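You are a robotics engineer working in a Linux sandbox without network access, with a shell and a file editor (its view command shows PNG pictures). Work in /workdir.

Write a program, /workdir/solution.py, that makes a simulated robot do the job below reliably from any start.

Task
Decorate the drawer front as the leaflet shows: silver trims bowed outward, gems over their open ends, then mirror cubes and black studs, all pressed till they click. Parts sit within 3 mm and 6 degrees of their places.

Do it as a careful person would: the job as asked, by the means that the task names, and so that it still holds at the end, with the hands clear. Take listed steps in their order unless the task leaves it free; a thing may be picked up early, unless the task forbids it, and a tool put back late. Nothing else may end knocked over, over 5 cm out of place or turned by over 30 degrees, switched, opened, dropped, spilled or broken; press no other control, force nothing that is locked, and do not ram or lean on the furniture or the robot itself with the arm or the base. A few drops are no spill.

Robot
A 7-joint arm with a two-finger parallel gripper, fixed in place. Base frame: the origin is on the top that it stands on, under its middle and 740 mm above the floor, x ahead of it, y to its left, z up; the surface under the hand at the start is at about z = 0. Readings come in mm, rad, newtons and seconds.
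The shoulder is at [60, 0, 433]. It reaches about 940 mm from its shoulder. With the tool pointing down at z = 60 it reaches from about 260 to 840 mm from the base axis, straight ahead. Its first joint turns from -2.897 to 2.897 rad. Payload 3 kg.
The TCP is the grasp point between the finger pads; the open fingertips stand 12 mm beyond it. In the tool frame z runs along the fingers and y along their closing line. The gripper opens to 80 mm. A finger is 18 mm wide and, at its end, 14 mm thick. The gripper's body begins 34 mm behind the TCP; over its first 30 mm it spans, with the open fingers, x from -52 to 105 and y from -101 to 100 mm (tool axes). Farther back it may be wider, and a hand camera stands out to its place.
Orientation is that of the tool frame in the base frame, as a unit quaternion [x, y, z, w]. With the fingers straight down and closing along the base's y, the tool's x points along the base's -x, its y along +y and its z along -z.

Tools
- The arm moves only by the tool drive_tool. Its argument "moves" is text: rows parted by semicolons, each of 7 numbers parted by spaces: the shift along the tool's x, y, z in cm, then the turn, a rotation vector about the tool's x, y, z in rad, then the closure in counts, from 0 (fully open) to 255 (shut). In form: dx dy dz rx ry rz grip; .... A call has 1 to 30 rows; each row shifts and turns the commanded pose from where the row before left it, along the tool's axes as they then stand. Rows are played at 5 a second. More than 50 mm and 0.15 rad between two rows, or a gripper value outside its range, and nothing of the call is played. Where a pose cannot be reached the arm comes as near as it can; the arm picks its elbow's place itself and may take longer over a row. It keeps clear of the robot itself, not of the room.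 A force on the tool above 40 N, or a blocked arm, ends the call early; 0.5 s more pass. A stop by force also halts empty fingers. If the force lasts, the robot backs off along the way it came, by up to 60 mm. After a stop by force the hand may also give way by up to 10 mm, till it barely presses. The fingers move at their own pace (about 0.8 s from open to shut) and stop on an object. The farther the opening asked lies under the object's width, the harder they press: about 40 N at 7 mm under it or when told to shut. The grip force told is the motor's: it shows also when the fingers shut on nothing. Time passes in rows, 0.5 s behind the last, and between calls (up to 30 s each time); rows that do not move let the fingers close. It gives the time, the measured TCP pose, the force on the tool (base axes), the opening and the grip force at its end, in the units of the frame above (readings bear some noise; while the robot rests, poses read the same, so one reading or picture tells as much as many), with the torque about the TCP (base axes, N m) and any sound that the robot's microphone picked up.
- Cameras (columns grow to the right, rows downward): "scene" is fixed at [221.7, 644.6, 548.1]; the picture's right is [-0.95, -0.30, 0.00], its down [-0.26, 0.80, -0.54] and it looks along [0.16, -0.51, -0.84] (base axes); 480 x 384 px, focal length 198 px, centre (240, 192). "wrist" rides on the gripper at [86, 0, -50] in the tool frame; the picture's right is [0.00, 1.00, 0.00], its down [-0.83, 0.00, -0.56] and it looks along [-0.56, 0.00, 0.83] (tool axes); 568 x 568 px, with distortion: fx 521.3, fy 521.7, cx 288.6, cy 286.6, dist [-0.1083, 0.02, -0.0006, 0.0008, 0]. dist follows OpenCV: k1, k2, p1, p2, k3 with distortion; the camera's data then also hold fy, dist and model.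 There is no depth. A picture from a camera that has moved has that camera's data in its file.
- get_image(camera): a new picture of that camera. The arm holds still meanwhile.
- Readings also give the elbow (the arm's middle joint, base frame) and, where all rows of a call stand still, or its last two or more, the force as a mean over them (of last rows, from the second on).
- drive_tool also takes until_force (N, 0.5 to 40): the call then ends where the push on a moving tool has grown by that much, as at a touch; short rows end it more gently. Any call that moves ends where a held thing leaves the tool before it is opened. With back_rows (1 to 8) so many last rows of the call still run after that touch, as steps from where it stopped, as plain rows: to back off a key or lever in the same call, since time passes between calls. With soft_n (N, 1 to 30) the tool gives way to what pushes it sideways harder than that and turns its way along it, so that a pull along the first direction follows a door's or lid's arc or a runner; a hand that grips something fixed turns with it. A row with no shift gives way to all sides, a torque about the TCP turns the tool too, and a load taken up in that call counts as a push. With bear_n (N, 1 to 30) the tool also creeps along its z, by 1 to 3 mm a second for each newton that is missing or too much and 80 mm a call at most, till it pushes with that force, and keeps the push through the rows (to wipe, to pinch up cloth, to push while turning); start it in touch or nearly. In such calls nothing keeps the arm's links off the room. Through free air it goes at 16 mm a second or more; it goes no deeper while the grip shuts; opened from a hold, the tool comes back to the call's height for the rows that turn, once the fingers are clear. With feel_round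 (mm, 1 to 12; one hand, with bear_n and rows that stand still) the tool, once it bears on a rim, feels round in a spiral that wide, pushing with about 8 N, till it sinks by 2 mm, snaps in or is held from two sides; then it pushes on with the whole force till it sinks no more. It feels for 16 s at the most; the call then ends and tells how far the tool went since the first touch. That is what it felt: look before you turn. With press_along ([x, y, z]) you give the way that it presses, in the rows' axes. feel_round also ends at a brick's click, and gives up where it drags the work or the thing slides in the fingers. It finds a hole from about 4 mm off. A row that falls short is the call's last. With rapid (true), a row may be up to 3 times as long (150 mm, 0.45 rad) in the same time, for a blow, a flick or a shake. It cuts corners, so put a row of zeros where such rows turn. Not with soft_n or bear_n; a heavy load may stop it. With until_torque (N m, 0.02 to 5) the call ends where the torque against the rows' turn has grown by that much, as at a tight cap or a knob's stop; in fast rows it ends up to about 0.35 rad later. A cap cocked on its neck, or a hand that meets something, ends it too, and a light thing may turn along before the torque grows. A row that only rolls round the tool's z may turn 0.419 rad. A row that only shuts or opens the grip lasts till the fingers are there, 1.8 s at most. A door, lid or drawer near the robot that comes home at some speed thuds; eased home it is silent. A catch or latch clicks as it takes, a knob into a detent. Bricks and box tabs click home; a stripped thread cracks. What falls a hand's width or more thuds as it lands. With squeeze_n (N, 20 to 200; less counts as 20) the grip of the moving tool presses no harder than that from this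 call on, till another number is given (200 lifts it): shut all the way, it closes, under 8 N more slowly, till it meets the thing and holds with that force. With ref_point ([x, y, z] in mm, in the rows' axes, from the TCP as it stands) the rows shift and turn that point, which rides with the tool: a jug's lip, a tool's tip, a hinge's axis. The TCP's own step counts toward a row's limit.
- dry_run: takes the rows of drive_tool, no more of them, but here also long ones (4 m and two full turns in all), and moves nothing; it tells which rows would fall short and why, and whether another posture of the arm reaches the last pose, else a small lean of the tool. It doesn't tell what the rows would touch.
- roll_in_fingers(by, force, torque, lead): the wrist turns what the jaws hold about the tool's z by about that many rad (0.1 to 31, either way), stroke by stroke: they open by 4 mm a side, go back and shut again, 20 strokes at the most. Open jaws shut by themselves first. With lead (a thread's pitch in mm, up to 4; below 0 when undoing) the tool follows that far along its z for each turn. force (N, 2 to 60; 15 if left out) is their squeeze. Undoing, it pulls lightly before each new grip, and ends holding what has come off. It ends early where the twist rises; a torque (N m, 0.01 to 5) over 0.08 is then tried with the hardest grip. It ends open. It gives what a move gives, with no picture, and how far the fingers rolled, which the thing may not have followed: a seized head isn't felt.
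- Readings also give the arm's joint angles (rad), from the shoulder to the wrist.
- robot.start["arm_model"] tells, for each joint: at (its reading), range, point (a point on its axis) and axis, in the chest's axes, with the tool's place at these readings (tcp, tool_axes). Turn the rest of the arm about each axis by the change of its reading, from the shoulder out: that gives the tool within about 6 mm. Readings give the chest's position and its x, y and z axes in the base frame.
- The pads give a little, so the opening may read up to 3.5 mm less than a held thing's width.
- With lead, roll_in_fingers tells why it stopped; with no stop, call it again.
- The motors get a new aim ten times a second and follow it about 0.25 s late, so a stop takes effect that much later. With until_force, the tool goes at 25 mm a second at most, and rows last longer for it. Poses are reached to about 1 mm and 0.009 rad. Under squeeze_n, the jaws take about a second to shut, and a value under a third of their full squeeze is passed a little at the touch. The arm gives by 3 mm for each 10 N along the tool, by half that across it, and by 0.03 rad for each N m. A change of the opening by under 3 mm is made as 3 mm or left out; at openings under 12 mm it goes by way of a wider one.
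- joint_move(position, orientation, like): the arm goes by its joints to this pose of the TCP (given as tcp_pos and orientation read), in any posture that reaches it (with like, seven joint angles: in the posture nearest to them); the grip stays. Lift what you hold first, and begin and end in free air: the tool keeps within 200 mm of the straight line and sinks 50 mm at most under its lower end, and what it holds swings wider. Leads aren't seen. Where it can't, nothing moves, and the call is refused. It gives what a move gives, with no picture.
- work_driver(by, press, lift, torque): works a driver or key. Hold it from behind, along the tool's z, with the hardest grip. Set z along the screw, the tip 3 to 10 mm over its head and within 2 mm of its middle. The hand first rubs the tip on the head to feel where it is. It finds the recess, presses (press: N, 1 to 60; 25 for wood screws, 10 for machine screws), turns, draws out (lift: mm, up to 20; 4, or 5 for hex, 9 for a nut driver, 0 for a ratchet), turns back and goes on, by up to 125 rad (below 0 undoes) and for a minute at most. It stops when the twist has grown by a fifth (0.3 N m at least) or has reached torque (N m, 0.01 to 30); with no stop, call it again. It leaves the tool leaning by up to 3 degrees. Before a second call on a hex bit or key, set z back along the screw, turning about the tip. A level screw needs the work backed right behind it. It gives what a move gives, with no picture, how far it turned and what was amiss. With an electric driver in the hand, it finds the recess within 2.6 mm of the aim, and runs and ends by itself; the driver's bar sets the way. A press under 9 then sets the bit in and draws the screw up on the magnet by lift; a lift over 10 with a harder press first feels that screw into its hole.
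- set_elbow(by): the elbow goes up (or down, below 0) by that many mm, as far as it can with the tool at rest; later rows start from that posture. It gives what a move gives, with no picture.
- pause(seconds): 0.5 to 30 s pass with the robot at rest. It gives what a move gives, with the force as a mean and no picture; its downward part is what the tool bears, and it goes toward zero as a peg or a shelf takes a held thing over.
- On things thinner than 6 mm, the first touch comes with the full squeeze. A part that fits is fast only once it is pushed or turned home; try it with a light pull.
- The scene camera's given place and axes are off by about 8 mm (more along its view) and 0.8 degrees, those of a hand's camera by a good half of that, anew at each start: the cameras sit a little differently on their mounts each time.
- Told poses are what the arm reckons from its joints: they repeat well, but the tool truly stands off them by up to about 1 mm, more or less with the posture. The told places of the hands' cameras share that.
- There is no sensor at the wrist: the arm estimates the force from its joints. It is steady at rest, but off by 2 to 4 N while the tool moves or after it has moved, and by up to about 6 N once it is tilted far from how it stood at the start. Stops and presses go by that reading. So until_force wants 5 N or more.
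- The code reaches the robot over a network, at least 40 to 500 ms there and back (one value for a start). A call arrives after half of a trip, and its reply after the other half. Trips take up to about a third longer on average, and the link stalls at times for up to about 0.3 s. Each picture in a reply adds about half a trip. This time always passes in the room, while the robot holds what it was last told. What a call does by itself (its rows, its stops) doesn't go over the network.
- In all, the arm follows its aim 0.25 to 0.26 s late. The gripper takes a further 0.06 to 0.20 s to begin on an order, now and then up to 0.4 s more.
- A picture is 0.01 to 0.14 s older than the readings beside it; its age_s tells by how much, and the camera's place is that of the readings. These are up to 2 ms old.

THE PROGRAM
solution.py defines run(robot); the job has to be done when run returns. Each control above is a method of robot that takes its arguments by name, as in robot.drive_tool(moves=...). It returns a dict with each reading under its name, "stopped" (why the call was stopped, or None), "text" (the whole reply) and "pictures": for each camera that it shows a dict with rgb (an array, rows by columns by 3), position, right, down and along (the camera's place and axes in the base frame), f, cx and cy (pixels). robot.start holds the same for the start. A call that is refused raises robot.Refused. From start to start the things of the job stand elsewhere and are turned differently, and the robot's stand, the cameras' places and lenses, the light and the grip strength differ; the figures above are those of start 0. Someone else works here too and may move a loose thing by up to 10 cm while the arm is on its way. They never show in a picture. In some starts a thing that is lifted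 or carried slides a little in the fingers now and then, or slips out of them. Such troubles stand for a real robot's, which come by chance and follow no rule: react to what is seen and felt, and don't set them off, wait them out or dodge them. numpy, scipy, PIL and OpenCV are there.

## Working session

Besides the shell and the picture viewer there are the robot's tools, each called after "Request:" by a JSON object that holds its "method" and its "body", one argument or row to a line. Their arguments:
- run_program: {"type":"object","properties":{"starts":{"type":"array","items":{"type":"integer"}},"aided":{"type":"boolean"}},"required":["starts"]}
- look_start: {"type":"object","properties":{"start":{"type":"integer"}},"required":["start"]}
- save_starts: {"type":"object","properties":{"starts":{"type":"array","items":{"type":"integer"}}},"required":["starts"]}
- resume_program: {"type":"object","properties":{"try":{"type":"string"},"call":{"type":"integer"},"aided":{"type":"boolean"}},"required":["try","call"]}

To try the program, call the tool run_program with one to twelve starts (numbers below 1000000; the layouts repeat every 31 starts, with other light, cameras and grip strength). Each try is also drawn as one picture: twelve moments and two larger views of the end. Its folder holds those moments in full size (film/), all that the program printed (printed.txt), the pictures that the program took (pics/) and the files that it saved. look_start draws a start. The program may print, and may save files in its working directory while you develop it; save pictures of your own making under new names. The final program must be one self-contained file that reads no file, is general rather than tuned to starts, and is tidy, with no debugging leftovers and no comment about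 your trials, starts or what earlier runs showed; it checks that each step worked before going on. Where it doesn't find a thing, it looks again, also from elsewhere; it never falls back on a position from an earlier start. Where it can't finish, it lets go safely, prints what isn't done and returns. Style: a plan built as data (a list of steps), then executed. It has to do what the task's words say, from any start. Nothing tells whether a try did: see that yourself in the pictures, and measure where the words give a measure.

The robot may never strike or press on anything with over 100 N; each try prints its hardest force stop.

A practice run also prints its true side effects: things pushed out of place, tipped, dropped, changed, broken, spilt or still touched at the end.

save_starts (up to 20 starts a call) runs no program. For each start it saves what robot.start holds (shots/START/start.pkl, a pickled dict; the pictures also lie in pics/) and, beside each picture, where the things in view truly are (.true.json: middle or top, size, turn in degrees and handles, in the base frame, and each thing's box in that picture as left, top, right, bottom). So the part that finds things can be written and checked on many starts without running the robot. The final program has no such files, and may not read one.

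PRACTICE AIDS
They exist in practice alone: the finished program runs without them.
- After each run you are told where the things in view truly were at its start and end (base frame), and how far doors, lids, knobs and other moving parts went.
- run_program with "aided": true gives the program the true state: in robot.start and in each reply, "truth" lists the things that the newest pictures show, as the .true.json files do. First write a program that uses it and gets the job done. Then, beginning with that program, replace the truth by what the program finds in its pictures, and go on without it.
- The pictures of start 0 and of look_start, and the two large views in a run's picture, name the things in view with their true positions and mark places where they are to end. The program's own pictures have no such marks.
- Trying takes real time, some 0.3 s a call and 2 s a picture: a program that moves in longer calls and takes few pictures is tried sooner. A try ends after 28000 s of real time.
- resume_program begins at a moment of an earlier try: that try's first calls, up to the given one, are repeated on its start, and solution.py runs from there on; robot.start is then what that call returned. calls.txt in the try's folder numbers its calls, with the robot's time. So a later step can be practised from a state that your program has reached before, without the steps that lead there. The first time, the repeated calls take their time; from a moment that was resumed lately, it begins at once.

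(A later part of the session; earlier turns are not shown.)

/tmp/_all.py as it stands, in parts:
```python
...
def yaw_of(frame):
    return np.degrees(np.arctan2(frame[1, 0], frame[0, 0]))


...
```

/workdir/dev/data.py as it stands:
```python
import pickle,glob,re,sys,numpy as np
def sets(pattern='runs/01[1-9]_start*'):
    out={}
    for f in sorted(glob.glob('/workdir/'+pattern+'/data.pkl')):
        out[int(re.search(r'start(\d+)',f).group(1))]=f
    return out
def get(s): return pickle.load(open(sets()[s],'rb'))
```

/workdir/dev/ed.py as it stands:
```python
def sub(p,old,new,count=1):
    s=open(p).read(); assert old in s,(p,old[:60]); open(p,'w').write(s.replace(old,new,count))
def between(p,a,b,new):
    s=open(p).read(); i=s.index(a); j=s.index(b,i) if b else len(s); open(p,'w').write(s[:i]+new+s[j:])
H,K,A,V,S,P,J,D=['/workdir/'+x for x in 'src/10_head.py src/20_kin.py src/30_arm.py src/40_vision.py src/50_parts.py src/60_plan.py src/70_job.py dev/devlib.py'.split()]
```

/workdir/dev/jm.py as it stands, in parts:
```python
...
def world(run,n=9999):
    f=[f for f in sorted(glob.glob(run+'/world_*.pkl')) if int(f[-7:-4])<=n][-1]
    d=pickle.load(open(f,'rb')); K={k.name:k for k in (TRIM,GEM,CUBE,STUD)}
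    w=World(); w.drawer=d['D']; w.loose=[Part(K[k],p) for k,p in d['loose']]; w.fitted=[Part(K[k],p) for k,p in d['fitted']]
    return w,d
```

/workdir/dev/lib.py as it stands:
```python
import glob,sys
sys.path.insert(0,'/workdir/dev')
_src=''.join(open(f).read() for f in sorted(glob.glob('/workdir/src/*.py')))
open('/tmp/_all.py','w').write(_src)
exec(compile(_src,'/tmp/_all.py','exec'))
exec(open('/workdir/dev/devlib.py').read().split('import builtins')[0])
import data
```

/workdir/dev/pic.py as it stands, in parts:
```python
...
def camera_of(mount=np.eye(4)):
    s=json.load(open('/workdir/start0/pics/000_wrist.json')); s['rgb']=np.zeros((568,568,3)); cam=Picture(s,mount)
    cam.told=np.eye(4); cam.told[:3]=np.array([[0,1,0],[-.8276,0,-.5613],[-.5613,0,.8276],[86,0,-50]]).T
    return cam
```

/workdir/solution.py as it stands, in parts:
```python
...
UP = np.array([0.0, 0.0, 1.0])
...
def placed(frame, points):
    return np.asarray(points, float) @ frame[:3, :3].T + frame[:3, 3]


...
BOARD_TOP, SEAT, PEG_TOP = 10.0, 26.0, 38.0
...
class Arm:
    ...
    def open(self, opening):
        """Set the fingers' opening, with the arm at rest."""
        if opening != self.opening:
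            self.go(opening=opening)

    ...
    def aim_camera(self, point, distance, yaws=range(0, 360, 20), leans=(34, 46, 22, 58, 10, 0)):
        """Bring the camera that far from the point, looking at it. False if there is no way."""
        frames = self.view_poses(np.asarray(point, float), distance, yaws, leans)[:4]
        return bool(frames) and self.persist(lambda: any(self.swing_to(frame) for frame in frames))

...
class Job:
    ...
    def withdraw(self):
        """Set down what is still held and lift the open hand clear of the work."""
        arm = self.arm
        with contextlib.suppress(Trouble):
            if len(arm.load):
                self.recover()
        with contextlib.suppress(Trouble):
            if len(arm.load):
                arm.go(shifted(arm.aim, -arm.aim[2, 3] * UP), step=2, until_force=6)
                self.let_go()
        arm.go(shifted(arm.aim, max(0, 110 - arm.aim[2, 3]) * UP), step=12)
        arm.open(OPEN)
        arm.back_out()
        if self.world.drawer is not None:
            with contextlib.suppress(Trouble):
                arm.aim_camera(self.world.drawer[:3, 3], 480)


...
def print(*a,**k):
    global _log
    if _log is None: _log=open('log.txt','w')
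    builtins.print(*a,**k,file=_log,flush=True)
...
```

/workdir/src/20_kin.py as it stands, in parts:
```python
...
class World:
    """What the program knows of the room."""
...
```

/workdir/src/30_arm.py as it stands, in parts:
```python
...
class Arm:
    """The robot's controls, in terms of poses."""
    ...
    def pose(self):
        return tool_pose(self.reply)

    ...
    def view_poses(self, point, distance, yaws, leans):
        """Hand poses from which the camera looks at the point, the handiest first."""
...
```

```bash
cd /workdir && cat dev/carry.py; cat dev/layouts.py; python dev/carry.py 2>&1 | tail -30
```

```text
exec(open('/workdir/dev/lib.py').read())
import re,sys
n=0;H=[];L=[]
for d in sorted(sum((glob.glob('/workdir/runs/'+p) for p in sys.argv[1:]),[])):
    held=False
    for l in open(d+'/log.txt'):
        if l.startswith('lifted') or l.startswith('set down'): held=True; Z=[]; ref=0; t=l.split()[0]; J=[]
        elif held and l.startswith('JM'):
            a,b,c=[np.array(eval(x)) for x in re.findall(r'\[[^\]]*\]',l)]; J+=[a,c]
            Z.append(Body(np.linspace(a,c,12)).frames[:,2,3].max())
        elif held and l.startswith('REFUSED'): ref+=1
        elif held and l.split()[0] in ('slid','inspect','drawer','the','set') and Z:
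            held=False; H.append(max(Z))
            if max(Z)>220: L.append((d[-6:].replace('art',''),t,round(max(Z)),'ref',ref,'dq7 %.1f dq5 %.1f'%(J[-1][6]-J[0][6],J[-1][4]-J[0][4])))
print(len(H),np.percentile(H,[50,75,90,95,100]).round()); print(*L[:14],len(L),sep='\n')
import json
def layout(s):
    if s in data.sets():
        known=data.get(s)['known']; D=None
    else: known=[]
    D=None
    for f in sorted(glob.glob(f'/workdir/shots/{s}/pics/*.true.json')):
        tr=json.load(open(f))['things']; merge_truth(known,tr)
        if truth_drawer(tr) is not None: D=truth_drawer(tr)
        for t in tr:
            if D is None and t['name']=='green project board': D=pose(*t['centre'][:2],0,t['yaw'])@pose(0,-45)
    w=World(); w.drawer=D
    for t in known:
        if t['name'] not in KINDS: continue
        if t['tilt']<3: w.loose.append(truth_part(t))
        else:
            L=BOARD_LOOKS[4 if t['tilt']>78 else 5]
            w.loose.append(Part(GEM,pose(*t['centre'][:2],0,t['yaw']-80)@L.rest))
    return w
Traceback (most recent call last):
  File "/workdir/dev/carry.py", line 15, in <module>
    print(len(H),np.percentile(H,[50,75,90,95,100]).round()); print(*L[:14],len(L),sep='\n')
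                 ~~~~~~~~~~~~~^^^^^^^^^^^^^^^^^^^^^
IndexError: index -1 is out of bounds for axis 0 with size 0
```

```bash
cd /workdir && sed -i 's/w=World(); w.drawer=D/w=World(camera_of()); w.drawer=D/; 1s/^import json/import json\nexec(open("\/workdir\/dev\/pic.py").read())/' dev/layouts.py && python dev/carry.py '035_*' '036_*' '037_*' '039_*' 2>&1 | tail -30; grep -h DROP runs/03[5679]_*/log.txt
```

```text
381 [101. 107. 172. 173. 393.]
('t27', 'set', 240, 'ref', 0, 'dq7 0.3 dq5 -0.1')
('t45', 'set', 392, 'ref', 0, 'dq7 -0.7 dq5 2.0')
('t46', 'lifted', 393, 'ref', 7, 'dq7 -2.5 dq5 -2.7')
('t51', 'lifted', 393, 'ref', 6, 'dq7 3.0 dq5 -1.6')
('t31', 'lifted', 393, 'ref', 5, 'dq7 -2.0 dq5 -2.7')
('t31', 'lifted', 393, 'ref', 5, 'dq7 -1.6 dq5 -2.7')
('t31', 'lifted', 392, 'ref', 3, 'dq7 2.3 dq5 -2.0')
('t31', 'lifted', 393, 'ref', 5, 'dq7 -1.6 dq5 -2.8')
('t38', 'lifted', 392, 'ref', 5, 'dq7 1.0 dq5 -2.0')
('t38', 'lifted', 393, 'ref', 5, 'dq7 -1.6 dq5 -2.6')
('t38', 'lifted', 393, 'ref', 8, 'dq7 -1.1 dq5 -2.8')
('t38', 'lifted', 239, 'ref', 0, 'dq7 0.8 dq5 0.2')
('t43', 'lifted', 310, 'ref', 0, 'dq7 1.4 dq5 -2.4')
('t42', 'lifted', 239, 'ref', 0, 'dq7 1.2 dq5 0.1')
14
DROP call 224 joint_move 432.1 [264.7, -159.7, 78.2] 0.0
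DROP call 245 drive_tool 474.5 [202.9, 82.5, 105.0] 17.4
DROP call 66 joint_move 123.1 [245.3, 612.1, 82.6] 0.0
```

```bash
cd /workdir && grep -H MOVED runs/*/log.txt | cut -c1-170 | tail -20; grep -H "did not close\|-> None" runs/03[4-9]*/log.txt | cut -c1-150 | tail -20; python -m pyflakes --version 2>&1 | head -1
```

```text
runs/021_start3/log.txt:MOVED call 126 joint_move leaflet [616.0, -199.0, 133.0] -135.0 -> [619.0, -213.0, 133.0] -133.0
runs/021_start4/log.txt:MOVED call 93 joint_move leaflet [577.0, 245.0, 133.0] -90.0 -> [592.0, 234.0, 133.0] -87.0
runs/021_start4/log.txt:MOVED call 126 joint_move leaflet [592.0, 234.0, 133.0] -87.0 -> [593.0, 209.0, 133.0] -88.0
runs/021_start7/log.txt:MOVED call 96 joint_move leaflet [577.0, 295.0, 133.0] -90.0 -> [595.0, 283.0, 133.0] -88.0
runs/025_start24/log.txt:MOVED call 213 drive_tool leaflet [582.0, 30.0, 133.0] -89.0 -> [584.0, 30.0, 133.0] -89.0
runs/028_start26/log.txt:MOVED call 227 drive_tool drawer front [463.0, 95.0, 24.0] -135.0 -> [464.0, 97.0, 24.0] -135.0
runs/034_start27/log.txt:MOVED call 292 joint_move drawer front [260.0, 295.0, 24.0] -90.0 -> [261.0, 298.0, 24.0] -90.0
runs/034_start27/log.txt:MOVED call 292 joint_move green project board [305.0, 295.0, 13.0] -90.0 -> [306.0, 298.0, 13.0] -90.0
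runs/035_start28/log.txt:MOVED call 191 drive_tool green project board [305.0, 345.0, 13.0] -90.0 -> [303.0, 345.0, 13.0] -90.0
runs/035_start28/log.txt:MOVED call 256 drive_tool drawer front [260.0, 345.0, 24.0] -90.0 -> [258.0, 346.0, 24.0] -90.0
runs/035_start28/log.txt:MOVED call 358 drive_tool drawer front [258.0, 346.0, 24.0] -90.0 -> [260.0, 345.0, 24.0] -90.0
runs/036_start44/log.txt:MOVED call 425 drive_tool drawer front [260.0, 345.0, 24.0] -90.0 -> [261.0, 347.0, 24.0] -90.0
runs/034_start27/log.txt:the near left gem: the fingers did not close on the gem as expected
runs/035_start27/log.txt:the right trim: the fingers did not close on the trim as expected
runs/036_start39/log.txt:the left cube: the fingers did not close on the cube as expected
runs/036_start39/log.txt:inspect #252 ('cube', [-115.2, 150.5, 22.2], 'tilt 0') -> None
runs/036_start39/log.txt:inspect #331 ('cube', [11.3, -59.3, 38.2], 'tilt 0') -> None
runs/036_start39/log.txt:inspect #333 ('cube', [15.0, 63.3, 38.2], 'tilt 0') -> None
runs/036_start39/log.txt:inspect #335 ('cube', [38.7, 65.8, 38.2], 'tilt 0') -> None
runs/036_start44/log.txt:the right cube: the fingers did not close on the cube as expected
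runs/036_start44/log.txt:inspect #223 ('cube', [110.9, 136.3, 22.2], 'tilt 0') -> None
runs/036_start45/log.txt:the left cube: the fingers did not close on the cube as expected
runs/036_start45/log.txt:inspect #278 ('cube', [114.9, 150.4, 22.2], 'tilt 0') -> None
runs/036_start51/log.txt:inspect #100 ('trim', [-6.3, -20.5, 38.0], 'tilt 0') -> None
runs/037_start31/log.txt:inspect #250 ('gem', [187.5, 65.8, 40.5], 'tilt 180') -> None
runs/037_start31/log.txt:inspect #254 ('gem', [176.2, -64.3, 41.0], 'tilt 84') -> None
runs/037_start31/log.txt:inspect #260 ('gem', [-132.5, 18.2, 43.8], 'tilt 71') -> None
runs/037_start31/log.txt:inspect #332 ('gem', [-176.2, -79.2, 43.8], 'tilt 71') -> None
runs/037_start31/log.txt:inspect #334 ('gem', [-135.0, -80.5, 41.0], 'tilt 84') -> None
runs/037_start33/log.txt:the near right gem: the fingers did not close on the gem as expected
runs/037_start33/log.txt:inspect #188 ('gem', [236.7, 134.2, 25.5], 'tilt 0') -> None
runs/037_start40/log.txt:inspect #146 ('gem', [-279.3, 143.6, 25.5], 'tilt 0') -> None
python3.13: No module named pyflakes
```

```bash
cd /workdir && cat src/*.py > solution.py && python - <<'EOF'
import ast,re,collections
s=open('/workdir/solution.py').read(); t=ast.parse(s)
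names=set()
for n in ast.walk(t):
    if isinstance(n,(ast.FunctionDef,ast.ClassDef)): names.add(n.name)
    elif isinstance(n,ast.Name) and isinstance(n.ctx,ast.Store): names.add(n.id)
    elif isinstance(n,ast.alias): names.add(n.asname or n.name)
    elif isinstance(n,ast.arg): names.add(n.arg)
    elif isinstance(n,ast.Attribute) and isinstance(n.ctx,ast.Store): names.add(n.attr)
c=collections.Counter(re.findall(r'\w+',s))
print('once:',[n for n in names if c[n]<2])
print('long:',[i for i,l in enumerate(s.splitlines(),1) if len(l)>120], len(s.splitlines()))
for f in ast.walk(t):
    if isinstance(f,ast.FunctionDef):
        st={n.id for n in ast.walk(f) if isinstance(n,ast.Name) and isinstance(n.ctx,ast.Store)}|{a.arg for a in f.args.args}
        ld={n.id for n in ast.walk(f) if isinstance(n,ast.Name) and isinstance(n.ctx,ast.Load)}
        u=st-ld-{'_','self'}
        if u: print(f.name,u)
print(re.findall(r'truth|open\(["\']|pickle|start \d|trial',s))
EOF
grep -n -B3 "^# -----" solution.py | grep -v "^--" | cut -c1-80 | head -50
```

```text
once: ['run']
long: [] 1680
[]
25-    """The job cannot go on."""
26-
27-
28:# ---------------------------------------------------------------- geometry
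95-    return (x > box[0] - margin) & (x < box[1] + margin) & (y > box[2] - marg
96-
97-
98:# ---------------------------------------------------------------- the things
182-        return self.pose[2, 2] > 0.9
183-
184-
185:# ---------------------------------------------------------------- the arm's
380-        return strain.min(initial=np.inf)
381-
382-
383:# ---------------------------------------------------------------- moving th
601-        goal = stand_off(self.aim)
602-        return len(self.world.postures(goal)[0]) > 0 and self.go(goal, step=
603-
604:# ---------------------------------------------------------------- seeing th
752-    return unpack(values) if np.median(abs(fit.fun)) < 1.0 else None
753-
754-
755:# ---------------------------------------------------------------- seeing th
1037-    return in_place < (1.35 if part.kind is GEM else 1.03) * np.max(scores)
1038-
1039-
1040:# ---------------------------------------------------------------- choosing
1228-        chance *= 1 - 0.97 * np.exp(-(np.linalg.norm((offsets - miss)[:, :2
1229-    return offsets[((np.linalg.norm(offsets[:, None] - offsets, axis=-1) < 
1230-
1231:# ---------------------------------------------------------------- the job
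```

```bash
cd /workdir && printf '\n' >> src/30_arm.py && printf '\n' >> src/60_plan.py && cat src/*.py > solution.py && python -c "import solution" && grep -n -B3 "^# -----" solution.py | grep -cE "^[0-9]+-$" && tail -3 solution.py && cp solution.py final_v1.py && ls runs/039_start31 | head -8; cat runs/039_start31/printed.txt
```

```text
16
    except (Trouble, DeadEnd, robot.Refused) as reason:
        print(f"Stopped: {reason}. Not done: {', '.join(step.name for step in PLAN[done:])}.")
    job.withdraw()
calls.txt
film
film.png
log.txt
pics
printed.txt
solution.py
world_030.pkl
```

Request:
{"method": "run_program", "body": {
  "starts": [310,311,312,313,314,315,316,317,318,319]
}}

```text
start 310: the program ran to its end; ended at 939 s after 531 calls; force stops 0; side effects: none; picture: runs/040_start310/film.png
truly, at the start (base frame, mm): bowed trim middle [234.0, 545.0, 22.0], turned -94.0 degrees; bowed trim middle [236.0, -55.0, 22.0], turned -86.0 degrees; gem plug middle [390.0, 444.0, 25.0], turned -95.0 degrees; gem plug middle [430.0, 607.0, 25.0], turned -61.0 degrees; gem plug middle [449.0, -26.0, 25.0], turned 123.0 degrees; gem plug middle [410.0, -94.0, 25.0], turned 3.0 degrees; mirror cube middle [420.0, 510.0, 22.0], turned -121.0 degrees; mirror cube middle [401.0, 335.0, 22.0], turned 90.0 degrees; mirror cube middle [402.0, 92.0, 22.0], turned 95.0 degrees; mirror cube middle [401.0, 30.0, 22.0], turned 85.0 degrees; black gem stud middle [238.0, -105.0, 19.0], turned 169.0 degrees; leaflet middle [577.0, 245.0, 133.0], turned -90.0 degrees; green project board middle [305.0, 245.0, 13.0], turned -90.0 degrees; drawer front middle [260.0, 245.0, 24.0], turned -90.0 degrees
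truly, at the end (base frame, mm): bowed trim middle [259.0, 418.0, 38.0], turned 91.0 degrees; bowed trim middle [259.0, 72.0, 38.0], turned -90.0 degrees; gem plug middle [197.0, 80.0, 41.0], turned 31.0 degrees; gem plug middle [326.0, 406.0, 41.0], turned 31.0 degrees; gem plug middle [321.0, 83.0, 41.0], turned -90.0 degrees; gem plug middle [193.0, 409.0, 41.0], turned -90.0 degrees; mirror cube middle [234.0, 246.0, 38.0], turned -90.0 degrees; mirror cube middle [260.0, 233.0, 38.0], turned 180.0 degrees; mirror cube middle [260.0, 258.0, 38.0], turned 90.0 degrees; mirror cube middle [285.0, 246.0, 38.0], turned 90.0 degrees; black gem stud middle [260.0, 326.0, 35.0], turned 54.0 degrees; drawer front middle [260.0, 246.0, 24.0], turned -90.0 degrees; green project board middle [305.0, 245.0, 13.0], turned -90.0 degrees; leaflet middle [577.0, 245.0, 133.0], turned -90.0 degrees
the far left gem: the gem has slid in the fingers
the near left gem: the gem has slid in the fingers
the left cube: the cube has slid in the fingers
All parts are fitted.

start 311: the program ran to its end; ended at 828 s after 506 calls; force stops 0; side effects: none; picture: runs/040_start311/film.png
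truly, at the start (base frame, mm): bowed trim middle [234.0, 695.0, 22.0], turned -94.0 degrees; bowed trim middle [236.0, 95.0, 22.0], turned -86.0 degrees; gem plug middle [406.0, 417.0, 25.0], turned -124.0 degrees; gem plug middle [398.0, 768.0, 25.0], turned -177.0 degrees; gem plug middle [354.0, 34.0, 25.0], turned -62.0 degrees; gem plug middle [446.0, 71.0, 25.0], turned -42.0 degrees; mirror cube middle [399.0, 579.0, 22.0], turned -178.0 degrees; mirror cube middle [404.0, 475.0, 22.0], turned 110.0 degrees; mirror cube middle [410.0, 280.0, 22.0], turned -88.0 degrees; mirror cube middle [410.0, 205.0, 22.0], turned -83.0 degrees; black gem stud middle [227.0, 801.0, 19.0], turned -93.0 degrees; black gem stud middle [225.0, 10.0, 19.0], turned -90.0 degrees; green project board middle [305.0, 395.0, 13.0], turned -90.0 degrees; drawer front middle [260.0, 395.0, 24.0], turned -90.0 degrees; leaflet middle [577.0, 395.0, 133.0], turned -90.0 degrees
truly, at the end (base frame, mm): bowed trim middle [260.0, 567.0, 38.0], turned 92.0 degrees; bowed trim middle [259.0, 221.0, 38.0], turned -90.0 degrees; gem plug middle [197.0, 229.0, 41.0], turned 30.0 degrees; gem plug middle [322.0, 557.0, 41.0], turned -90.0 degrees; gem plug middle [321.0, 231.0, 41.0], turned -89.0 degrees; gem plug middle [198.0, 560.0, 41.0], turned 151.0 degrees; mirror cube middle [286.0, 394.0, 38.0], turned 180.0 degrees; mirror cube middle [260.0, 382.0, 38.0], turned 90.0 degrees; mirror cube middle [260.0, 407.0, 38.0], turned 0.0 degrees; mirror cube middle [235.0, 395.0, 38.0], turned -90.0 degrees; black gem stud middle [260.0, 314.0, 35.0], turned 175.0 degrees; black gem stud middle [261.0, 474.0, 35.0], turned -90.0 degrees; drawer front middle [260.0, 394.0, 24.0], turned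 -90.0 degrees; green project board middle [305.0, 395.0, 13.0], turned -90.0 degrees; leaflet middle [577.0, 395.0, 133.0], turned -90.0 degrees
the right stud: the stud has slid in the fingers
All parts are fitted.

start 312: the program ran to its end; ended at 660 s after 392 calls; force stops 0; side effects: none; picture: runs/040_start312/film.png
truly, at the start (base frame, mm): bowed trim middle [234.0, 645.0, 22.0], turned -94.0 degrees; bowed trim middle [236.0, 45.0, 22.0], turned -86.0 degrees; gem plug middle [398.0, 466.0, 25.0], turned -112.0 degrees; gem plug middle [297.0, 734.0, 25.0], turned -143.0 degrees; gem plug middle [352.0, 76.0, 25.0], turned 126.0 degrees; gem plug middle [431.0, 36.0, 25.0], turned -83.0 degrees; mirror cube middle [408.0, 553.0, 22.0], turned 23.0 degrees; mirror cube middle [399.0, 408.0, 22.0], turned 82.0 degrees; mirror cube middle [410.0, 230.0, 22.0], turned -88.0 degrees; mirror cube middle [398.0, 166.0, 22.0], turned -88.0 degrees; black gem stud middle [212.0, 790.0, 9.0], turned 134.0 degrees; leaflet middle [581.0, 336.0, 133.0], turned -91.0 degrees; green project board middle [305.0, 345.0, 13.0], turned -90.0 degrees; drawer front middle [260.0, 345.0, 24.0], turned -90.0 degrees
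truly, at the end (base frame, mm): bowed trim middle [261.0, 519.0, 38.0], turned 89.0 degrees; gem plug middle [321.0, 509.0, 41.0], turned -89.0 degrees; gem plug middle [197.0, 512.0, 41.0], turned 150.0 degrees; mirror cube middle [235.0, 346.0, 38.0], turned -1.0 degrees; mirror cube middle [260.0, 333.0, 38.0], turned 90.0 degrees; mirror cube middle [260.0, 359.0, 38.0], turned 0.0 degrees; black gem stud middle [260.0, 426.0, 35.0], turned -90.0 degrees; drawer front middle [260.0, 346.0, 24.0], turned -90.0 degrees; green project board middle [305.0, 346.0, 13.0], turned -90.0 degrees; leaflet middle [581.0, 336.0, 133.0], turned -91.0 degrees
All parts are fitted.

start 313: the program ran to its end; ended at 627 s after 377 calls; force stops 0; side effects: none; picture: runs/040_start313/film.png
truly, at the start (base frame, mm): bowed trim middle [586.0, 254.0, 22.0], turned -139.0 degrees; bowed trim middle [163.0, -170.0, 22.0], turned -131.0 degrees; gem plug middle [564.0, -57.0, 25.0], turned 41.0 degrees; gem plug middle [787.0, 164.0, 25.0], turned -144.0 degrees; gem plug middle [266.0, -324.0, 25.0], turned -132.0 degrees; gem plug middle [75.0, -267.0, 25.0], turned 56.0 degrees; mirror cube middle [653.0, 68.0, 22.0], turned -164.0 degrees; mirror cube middle [580.0, 0.0, 22.0], turned -138.0 degrees; mirror cube middle [397.0, -161.0, 22.0], turned -105.0 degrees; mirror cube middle [366.0, -207.0, 22.0], turned 89.0 degrees; black gem stud middle [696.0, 368.0, 9.0], turned 165.0 degrees; black gem stud middle [95.0, -223.0, 19.0], turned -135.0 degrees; drawer front middle [392.0, 25.0, 24.0], turned -135.0 degrees; green project board middle [424.0, -7.0, 13.0], turned -135.0 degrees
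truly, at the end (base frame, mm): bowed trim middle [514.0, 147.0, 38.0], turned 46.0 degrees; bowed trim middle [269.0, -96.0, 38.0], turned -135.0 degrees; gem plug middle [551.0, 97.0, 41.0], turned -134.0 degrees; gem plug middle [460.0, 188.0, 41.0], turned -135.0 degrees; gem plug middle [320.0, -133.0, 41.0], turned -135.0 degrees; gem plug middle [234.0, -44.0, 41.0], turned 105.0 degrees; mirror cube middle [374.0, 43.0, 38.0], turned -135.0 degrees; mirror cube middle [383.0, 16.0, 38.0], turned -135.0 degrees; mirror cube middle [410.0, 7.0, 38.0], turned 45.0 degrees; black gem stud middle [449.0, 82.0, 35.0], turned 162.0 degrees; black gem stud middle [335.0, -31.0, 35.0], turned -81.0 degrees; drawer front middle [392.0, 25.0, 24.0], turned -135.0 degrees; green project board middle [425.0, -7.0, 13.0], turned -135.0 degrees; leaflet middle [616.0, -199.0, 133.0], turned -135.0 degrees
All parts are fitted.

start 314: the program ran to its end; ended at 816 s after 416 calls; force stops 1, the hardest at 40 N; side effects: none; picture: runs/040_start314/film.png
truly, at the start (base frame, mm): bowed trim middle [234.0, 545.0, 22.0], turned -94.0 degrees; bowed trim middle [236.0, -55.0, 22.0], turned -86.0 degrees; gem plug middle [347.0, -233.0, 13.0], turned -7.0 degrees; gem plug middle [430.0, -138.0, 25.0], turned -106.0 degrees; mirror cube middle [412.0, 264.0, 22.0], turned 128.0 degrees; mirror cube middle [394.0, 161.0, 22.0], turned -42.0 degrees; mirror cube middle [410.0, 55.0, 22.0], turned -83.0 degrees; black gem stud middle [247.0, -140.0, 19.0], turned 99.0 degrees; leaflet middle [577.0, 245.0, 133.0], turned -90.0 degrees; green project board middle [305.0, 245.0, 13.0], turned -90.0 degrees; drawer front middle [260.0, 245.0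, 24.0], turned -90.0 degrees
truly, at the end (base frame, mm): bowed trim middle [259.0, 417.0, 38.0], turned 92.0 degrees; bowed trim middle [260.0, 72.0, 38.0], turned -89.0 degrees; gem plug middle [198.0, 84.0, 41.0], turned 150.0 degrees; gem plug middle [321.0, 408.0, 41.0], turned -89.0 degrees; gem plug middle [193.0, 407.0, 41.0], turned -90.0 degrees; gem plug middle [322.0, 82.0, 41.0], turned -90.0 degrees; mirror cube middle [286.0, 245.0, 38.0], turned 90.0 degrees; mirror cube middle [260.0, 257.0, 38.0], turned 90.0 degrees; mirror cube middle [260.0, 232.0, 38.0], turned 0.0 degrees; mirror cube middle [235.0, 244.0, 38.0], turned -90.0 degrees; black gem stud middle [260.0, 324.0, 35.0], turned -69.0 degrees; drawer front middle [260.0, 244.0, 24.0], turned -90.0 degrees; green project board middle [305.0, 245.0, 13.0], turned -90.0 degrees; leaflet middle [577.0, 245.0, 133.0], turned -90.0 degrees
All parts are fitted.

start 315: the program ran to its end; ended at 872 s after 416 calls; force stops 0; side effects: none; picture: runs/040_start315/film.png
truly, at the start (base frame, mm): bowed trim middle [234.0, 645.0, 22.0], turned -94.0 degrees; bowed trim middle [235.0, 43.0, 22.0], turned 4.0 degrees; gem plug middle [413.0, 611.0, 25.0], turned 81.0 degrees; gem plug middle [425.0, 739.0, 25.0], turned 139.0 degrees; gem plug middle [422.0, -17.0, 25.0], turned -65.0 degrees; gem plug middle [268.0, -119.0, 18.0], turned -150.0 degrees; mirror cube middle [430.0, 534.0, 22.0], turned -165.0 degrees; mirror cube middle [422.0, 437.0, 22.0], turned 154.0 degrees; mirror cube middle [410.0, 230.0, 22.0], turned -88.0 degrees; mirror cube middle [410.0, 135.0, 22.0], turned -26.0 degrees; black gem stud middle [225.0, 730.0, 19.0], turned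 -90.0 degrees; drawer front middle [260.0, 345.0, 24.0], turned -90.0 degrees; green project board middle [305.0, 345.0, 13.0], turned -90.0 degrees
truly, at the end (base frame, mm): bowed trim middle [260.0, 171.0, 38.0], turned -90.0 degrees; bowed trim middle [259.0, 517.0, 38.0], turned 91.0 degrees; gem plug middle [192.0, 181.0, 41.0], turned -89.0 degrees; gem plug middle [321.0, 507.0, 41.0], turned -90.0 degrees; gem plug middle [321.0, 181.0, 41.0], turned -89.0 degrees; gem plug middle [197.0, 510.0, 41.0], turned 150.0 degrees; mirror cube middle [285.0, 344.0, 38.0], turned 180.0 degrees; mirror cube middle [260.0, 332.0, 38.0], turned 0.0 degrees; mirror cube middle [234.0, 344.0, 38.0], turned 0.0 degrees; black gem stud middle [260.0, 424.0, 35.0], turned -90.0 degrees; drawer front middle [260.0, 344.0, 24.0], turned -90.0 degrees; green project board middle [305.0, 345.0, 13.0], turned -90.0 degrees; leaflet middle [580.0, 336.0, 133.0], turned -90.0 degrees
All parts are fitted.

start 316: the program ran to its end; ended at 815 s after 529 calls; force stops 0; side effects: none; picture: runs/040_start316/film.png
truly, at the start (base frame, mm): bowed trim middle [216.0, 624.0, 22.0], turned -113.0 degrees; bowed trim middle [236.0, 45.0, 22.0], turned -86.0 degrees; gem plug middle [397.0, 638.0, 25.0], turned -23.0 degrees; gem plug middle [278.0, 746.0, 25.0], turned -97.0 degrees; gem plug middle [415.0, 40.0, 25.0], turned -78.0 degrees; gem plug middle [361.0, -30.0, 25.0], turned -43.0 degrees; mirror cube middle [391.0, 414.0, 22.0], turned -51.0 degrees; mirror cube middle [392.0, 230.0, 22.0], turned -11.0 degrees; mirror cube middle [405.0, 127.0, 22.0], turned 126.0 degrees; black gem stud middle [247.0, -52.0, 19.0], turned 51.0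 degrees; leaflet middle [577.0, 345.0, 133.0], turned -90.0 degrees; green project board middle [305.0, 345.0, 13.0], turned -90.0 degrees; drawer front middle [260.0, 345.0, 24.0], turned -90.0 degrees
truly, at the end (base frame, mm): bowed trim middle [261.0, 517.0, 38.0], turned 90.0 degrees; bowed trim middle [261.0, 172.0, 38.0], turned -90.0 degrees; gem plug middle [326.0, 505.0, 41.0], turned 30.0 degrees; gem plug middle [198.0, 505.0, 41.0], turned 30.0 degrees; gem plug middle [322.0, 182.0, 41.0], turned -89.0 degrees; gem plug middle [194.0, 182.0, 41.0], turned -89.0 degrees; mirror cube middle [286.0, 345.0, 38.0], turned -90.0 degrees; mirror cube middle [261.0, 332.0, 38.0], turned -90.0 degrees; mirror cube middle [261.0, 358.0, 38.0], turned 0.0 degrees; mirror cube middle [235.0, 345.0, 38.0], turned -90.0 degrees; black gem stud middle [261.0, 425.0, 35.0], turned -26.0 degrees; drawer front middle [261.0, 345.0, 24.0], turned -90.0 degrees; green project board middle [305.0, 345.0, 13.0], turned -90.0 degrees; leaflet middle [577.0, 345.0, 133.0], turned -90.0 degrees
the left cube: the cube has slid in the fingers
the left cube: the cube has slid in the fingers
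the near cube: the cube has slid in the fingers
All parts are fitted.

start 317: the program ran to its end; ended at 673 s after 436 calls; force stops 0; side effects: none; picture: runs/040_start317/film.png
truly, at the start (base frame, mm): bowed trim middle [234.0, 595.0, 22.0], turned -94.0 degrees; bowed trim middle [236.0, -5.0, 22.0], turned -86.0 degrees; gem plug middle [394.0, 296.0, 25.0], turned -140.0 degrees; gem plug middle [335.0, 715.0, 25.0], turned -2.0 degrees; gem plug middle [398.0, -10.0, 25.0], turned -146.0 degrees; gem plug middle [371.0, -112.0, 25.0], turned -111.0 degrees; mirror cube middle [416.0, 529.0, 22.0], turned 152.0 degrees; mirror cube middle [414.0, 357.0, 22.0], turned 43.0 degrees; mirror cube middle [429.0, 162.0, 22.0], turned 140.0 degrees; mirror cube middle [410.0, 105.0, 22.0], turned -83.0 degrees; black gem stud middle [251.0, 664.0, 19.0], turned 38.0 degrees; black gem stud middle [240.0, -67.0, 19.0], turned -42.0 degrees; drawer front middle [260.0, 295.0, 24.0], turned -90.0 degrees; green project board middle [305.0, 295.0, 13.0], turned -90.0 degrees; leaflet middle [577.0, 295.0, 133.0], turned -90.0 degrees
truly, at the end (base frame, mm): bowed trim middle [259.0, 467.0, 38.0], turned 91.0 degrees; bowed trim middle [259.0, 121.0, 38.0], turned -91.0 degrees; gem plug middle [325.0, 455.0, 41.0], turned 29.0 degrees; gem plug middle [321.0, 131.0, 41.0], turned -89.0 degrees; gem plug middle [192.0, 457.0, 41.0], turned -89.0 degrees; mirror cube middle [260.0, 307.0, 38.0], turned 90.0 degrees; mirror cube middle [285.0, 294.0, 38.0], turned -90.0 degrees; black gem stud middle [260.0, 374.0, 35.0], turned 38.0 degrees; drawer front middle [260.0, 294.0, 24.0], turned -90.0 degrees; green project board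 middle [305.0, 295.0, 13.0], turned -90.0 degrees; leaflet middle [577.0, 295.0, 133.0], turned -90.0 degrees
All parts are fitted.

start 318: the program ran to its end; ended at 629 s after 383 calls; force stops 0; side effects: none; picture: runs/040_start318/film.png
truly, at the start (base frame, mm): bowed trim middle [234.0, 545.0, 22.0], turned -94.0 degrees; bowed trim middle [236.0, -55.0, 22.0], turned -86.0 degrees; gem plug middle [407.0, 577.0, 25.0], turned 1.0 degrees; gem plug middle [428.0, 661.0, 25.0], turned 0.0 degrees; gem plug middle [415.0, -162.0, 25.0], turned -131.0 degrees; gem plug middle [406.0, -38.0, 25.0], turned -110.0 degrees; mirror cube middle [393.0, 483.0, 22.0], turned 164.0 degrees; mirror cube middle [410.0, 360.0, 22.0], turned -93.0 degrees; mirror cube middle [408.0, 145.0, 22.0], turned 54.0 degrees; mirror cube middle [410.0, 55.0, 22.0], turned -83.0 degrees; black gem stud middle [235.0, 725.0, 9.0], turned 2.0 degrees; black gem stud middle [213.0, -126.0, 19.0], turned 124.0 degrees
truly, at the end (base frame, mm): bowed trim middle [259.0, 416.0, 38.0], turned 90.0 degrees; bowed trim middle [259.0, 71.0, 38.0], turned -90.0 degrees; gem plug middle [325.0, 405.0, 41.0], turned 29.0 degrees; gem plug middle [197.0, 405.0, 41.0], turned 29.0 degrees; gem plug middle [193.0, 81.0, 41.0], turned -90.0 degrees; gem plug middle [321.0, 81.0, 41.0], turned -90.0 degrees; mirror cube middle [234.0, 244.0, 38.0], turned -180.0 degrees; mirror cube middle [260.0, 257.0, 38.0], turned 180.0 degrees; mirror cube middle [260.0, 232.0, 38.0], turned 0.0 degrees; mirror cube middle [285.0, 244.0, 38.0], turned -90.0 degrees; black gem stud middle [260.0, 324.0, 35.0], turned 0.0 degrees; black gem stud middle [260.0, 164.0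, 35.0], turned -173.0 degrees; drawer front middle [260.0, 244.0, 24.0], turned -90.0 degrees; green project board middle [305.0, 245.0, 13.0], turned -90.0 degrees; leaflet middle [578.0, 246.0, 133.0], turned -90.0 degrees
All parts are fitted.

start 319: the program ran to its end; ended at 732 s after 472 calls; force stops 0; side effects: none; picture: runs/040_start319/film.png
truly, at the start (base frame, mm): bowed trim middle [245.0, 660.0, 22.0], turned -14.0 degrees; bowed trim middle [236.0, 45.0, 22.0], turned -86.0 degrees; gem plug middle [406.0, 626.0, 25.0], turned 105.0 degrees; gem plug middle [406.0, 750.0, 25.0], turned 50.0 degrees; gem plug middle [307.0, -34.0, 25.0], turned 8.0 degrees; gem plug middle [273.0, -124.0, 13.0], turned 11.0 degrees; mirror cube middle [410.0, 535.0, 22.0], turned -98.0 degrees; mirror cube middle [413.0, 386.0, 22.0], turned 86.0 degrees; mirror cube middle [410.0, 230.0, 22.0], turned -88.0 degrees; mirror cube middle [417.0, 137.0, 22.0], turned 93.0 degrees; black gem stud middle [248.0, 774.0, 19.0], turned -119.0 degrees; drawer front middle [260.0, 345.0, 24.0], turned -90.0 degrees
truly, at the end (base frame, mm): bowed trim middle [260.0, 516.0, 38.0], turned 90.0 degrees; bowed trim middle [258.0, 171.0, 38.0], turned -92.0 degrees; gem plug middle [197.0, 184.0, 41.0], turned 150.0 degrees; gem plug middle [326.0, 510.0, 41.0], turned 150.0 degrees; gem plug middle [325.0, 179.0, 41.0], turned 30.0 degrees; gem plug middle [197.0, 510.0, 41.0], turned 150.0 degrees; mirror cube middle [260.0, 357.0, 38.0], turned 0.0 degrees; mirror cube middle [234.0, 344.0, 38.0], turned 90.0 degrees; black gem stud middle [260.0, 424.0, 35.0], turned -90.0 degrees; drawer front middle [260.0, 344.0, 24.0], turned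 -90.0 degrees; green project board middle [305.0, 345.0, 13.0], turned -90.0 degrees; leaflet middle [577.0, 345.0, 133.0], turned -90.0 degrees
All parts are fitted.
```

```bash
cd /workdir && ls runs/040_start312 runs/040_start312/film; ls runs/040_start312/pics | tail -4; python -c "
from PIL import Image
import glob
for f in sorted(glob.glob('runs/040_start312/film/*'))[-3:]+['runs/040_start312/film.png']: print(f,Image.open(f).size)"
```

```text
runs/040_start312:
calls.txt
film
film.png
pics
printed.txt
solution.py

runs/040_start312/film:
00_0s.png
01_23s.png
02_73s.png
03_104s.png
04_131s.png
05_168s.png
06_222s.png
07_277s.png
08_344s.png
09_425s.png
10_554s.png
11_660s.png
406_wrist.json
406_wrist.png
422_wrist.json
422_wrist.png
runs/040_start312/film/09_425s.png (640, 400)
runs/040_start312/film/10_554s.png (640, 400)
runs/040_start312/film/11_660s.png (640, 400)
runs/040_start312/film.png (1280, 1000)
```

View /workdir/runs/040_start312/film.png

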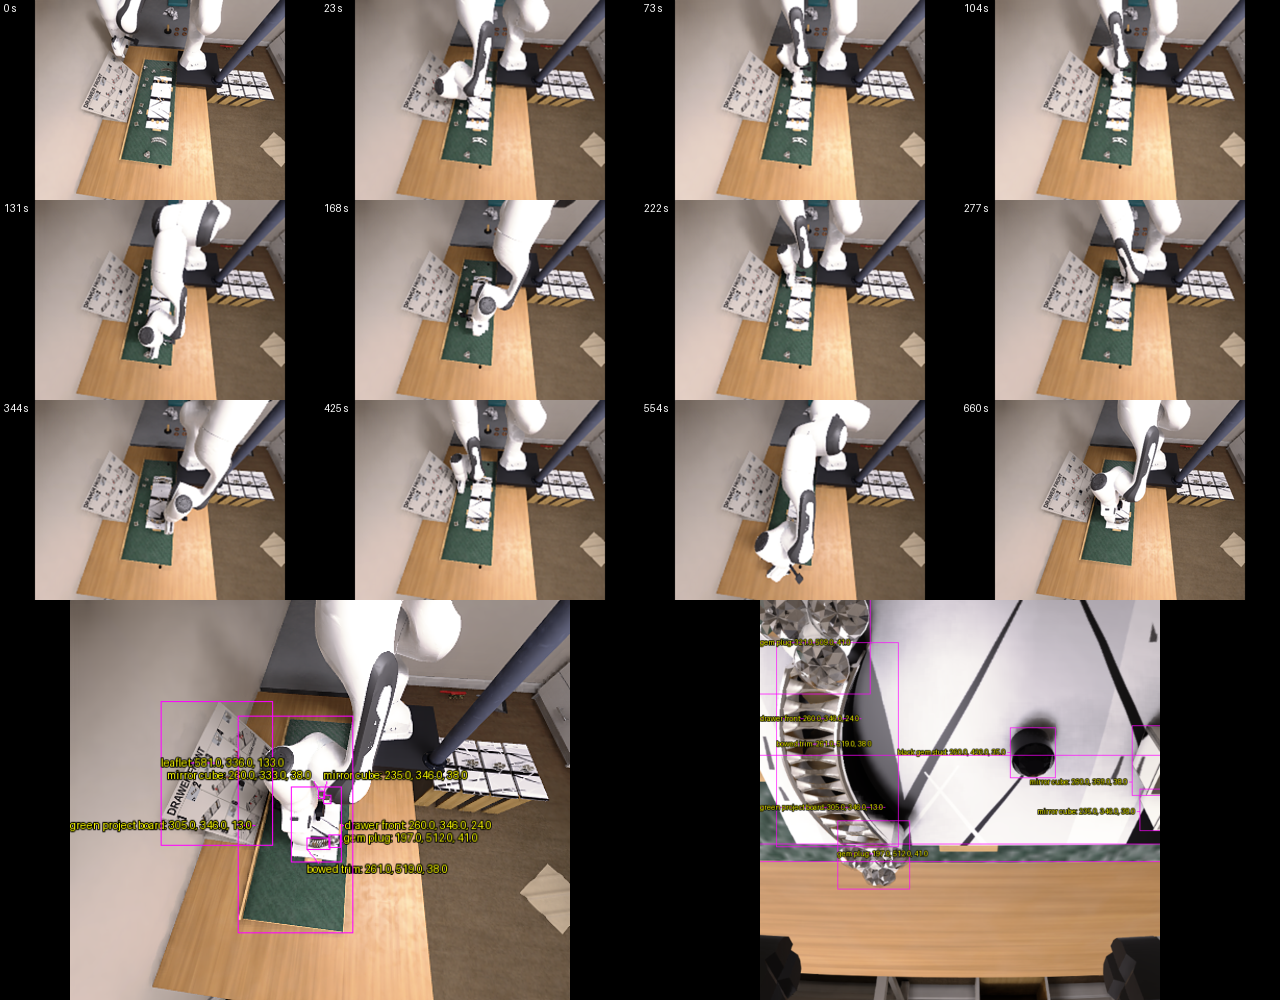

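```bash
cd /workdir && for s in 310 311 312 313 314 315 316 317 318 319; do echo $s $(tail -4 runs/040_start$s/calls.txt | awk '{print $4}' | tr '\n' ' '); done
cat > /tmp/t.py <<'EOF'
exec(open('/workdir/dev/lib.py').read()); exec(open('/workdir/dev/pic.py').read())
class R: start={'tcp_pos':[260,420,150],'orientation':[0,1,0,0],'joint angles':[1.154,-0.218,0.44,2.705,0.154,0.639,1.459]}
for D in (pose(260,245,0,-90),pose(260,295,0,-90),pose(260,345,0,-90),pose(260,395,0,-90),pose(392,25,0,-135),pose(260,145,0,-90)):
    w=World(camera_of()); w.drawer=D; a=Arm(R,w)
    for d in (520,480,440,400):
        fr=a.view_poses(D[:3,3],d,range(0,360,20),(34,46,22,58,10,0))
        print(D[:2,3],d,len(fr),[(f[:3,3].round().tolist(),round(yaw_of(f))) for f in fr[:2]])
EOF
python /tmp/t.py
```

```text
310 drive_tool drive_tool drive_tool drive_tool
311 drive_tool drive_tool drive_tool drive_tool
312 drive_tool drive_tool drive_tool drive_tool
313 drive_tool drive_tool drive_tool drive_tool
314 drive_tool drive_tool drive_tool drive_tool
315 drive_tool drive_tool drive_tool drive_tool
316 drive_tool drive_tool drive_tool drive_tool
317 drive_tool drive_tool drive_tool drive_tool
318 drive_tool drive_tool drive_tool drive_tool
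319 drive_tool drive_tool drive_tool drive_tool
[260. 245.] 520 14 [([299.0, 259.0, 430.0], -160), ([292.0, 272.0, 430.0], -140)]
[260. 245.] 480 13 [([300.0, 259.0, 390.0], -160), ([292.0, 272.0, 390.0], -140)]
[260. 245.] 440 16 [([300.0, 259.0, 350.0], -160), ([292.0, 272.0, 350.0], -140)]
[260. 245.] 400 16 [([300.0, 259.0, 310.0], -160), ([292.0, 272.0, 310.0], -140)]
[260. 295.] 520 15 [([299.0, 309.0, 430.0], -160), ([292.0, 322.0, 430.0], -140)]
[260. 295.] 480 16 [([292.0, 322.0, 390.0], -140), ([300.0, 309.0, 390.0], -160)]
[260. 295.] 440 17 [([302.0, 295.0, 350.0], 180), ([300.0, 281.0, 350.0], 160)]
[260. 295.] 400 18 [([292.0, 322.0, 310.0], -140), ([281.0, 332.0, 310.0], -120)]
[260. 345.] 520 18 [([281.0, 381.0, 430.0], -120), ([267.0, 386.0, 430.0], -100)]
[260. 345.] 480 18 [([292.0, 372.0, 390.0], -140), ([281.0, 381.0, 390.0], -120)]
[260. 345.] 440 18 [([292.0, 372.0, 350.0], -140), ([300.0, 359.0, 350.0], -160)]
[260. 345.] 400 18 [([292.0, 372.0, 310.0], -140), ([300.0, 359.0, 310.0], -160)]
[260. 395.] 520 18 [([292.0, 422.0, 430.0], -140), ([281.0, 431.0, 430.0], -120)]
[260. 395.] 480 18 [([292.0, 422.0, 390.0], -140), ([300.0, 409.0, 390.0], -160)]
[260. 395.] 440 18 [([292.0, 422.0, 350.0], -140), ([300.0, 409.0, 350.0], -160)]
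[260. 395.] 400 18 [([292.0, 422.0, 310.0], -140), ([300.0, 409.0, 310.0], -160)]
[392.  25.] 520 15 [([431.0, 11.0, 430.0], 160), ([434.0, 25.0, 430.0], 180)]
[392.  25.] 480 14 [([434.0, 25.0, 390.0], 180), ([432.0, 11.0, 390.0], 160)]
[392.  25.] 440 17 [([434.0, 25.0, 350.0], 180), ([432.0, 11.0, 350.0], 160)]
[392.  25.] 400 17 [([424.0, -2.0, 310.0], 140), ([434.0, 25.0, 310.0], 180)]
[260. 145.] 520 11 [([299.0, 159.0, 430.0], -160), ([292.0, 172.0, 430.0], -140)]
[260. 145.] 480 11 [([300.0, 159.0, 390.0], -160), ([302.0, 145.0, 390.0], 180)]
[260. 145.] 440 11 [([300.0, 159.0, 350.0], -160), ([302.0, 145.0, 350.0], 180)]
[260. 145.] 400 10 [([300.0, 159.0, 310.0], -160), ([292.0, 172.0, 310.0], -140)]
```

```bash
cd /workdir && python - <<'EOF'
exec(open('/workdir/dev/ed.py').read())
sub(J,'arm.aim_camera(self.world.drawer[:3, 3], 480)','arm.aim_camera(placed(self.world.drawer, SEAT * UP), 460)')
EOF
cat src/*.py > solution.py && cp solution.py final_v2.py && python -c "import solution" && cat > dev/check.py <<'EOF'
"""usage: check.py < lines 'start: x y yaw | kind x y z yaw; ...'  (true end places as told)"""
import sys,numpy as np
PL={'t':[(172.4,0,0),(-172.4,0,180)],'g':[(162.8*a,64.4*b,0) for a in(1,-1) for b in(1,-1)],'c':[(12.7,0,0),(-12.7,0,0),(0,25.4,0),(0,-25.4,0)],'s':[(80,0,0),(-80,0,0)]}
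Z={'t':38,'g':41,'c':38,'s':35}; PER={'t':360,'g':120,'c':90,'s':1e-6}
for line in sys.stdin:
    if not line.strip(): continue
    head,rest=line.split('|'); name,x0,y0,a0=head.split(); x0,y0,a0=map(float,(x0,y0,a0)); c,s=np.cos(np.radians(a0)),np.sin(np.radians(a0))
    out=[];used=set()
    for item in rest.split(';'):
        k,*v=item.split(); x,y,z,a=map(float,v)
        if k=='g': x,y=x-2.9*np.sin(np.radians(a)),y+2.9*np.cos(np.radians(a))
        u,w=(x-x0)*c+(y-y0)*s,-(x-x0)*s+(y-y0)*c
        p=min(PL[k],key=lambda p:np.hypot(u-p[0],w-p[1])); used.add((k,p))
        out.append((np.hypot(u-p[0],w-p[1]),abs((a-a0-p[2]+PER[k]/2)%PER[k]-PER[k]/2),abs(z-Z[k])))
    print(name,len(used),'places; worst off %.1f mm, turn %.0f deg, height %.0f'%tuple(np.max(out,0)))
EOF
```

```text
(no output)
```

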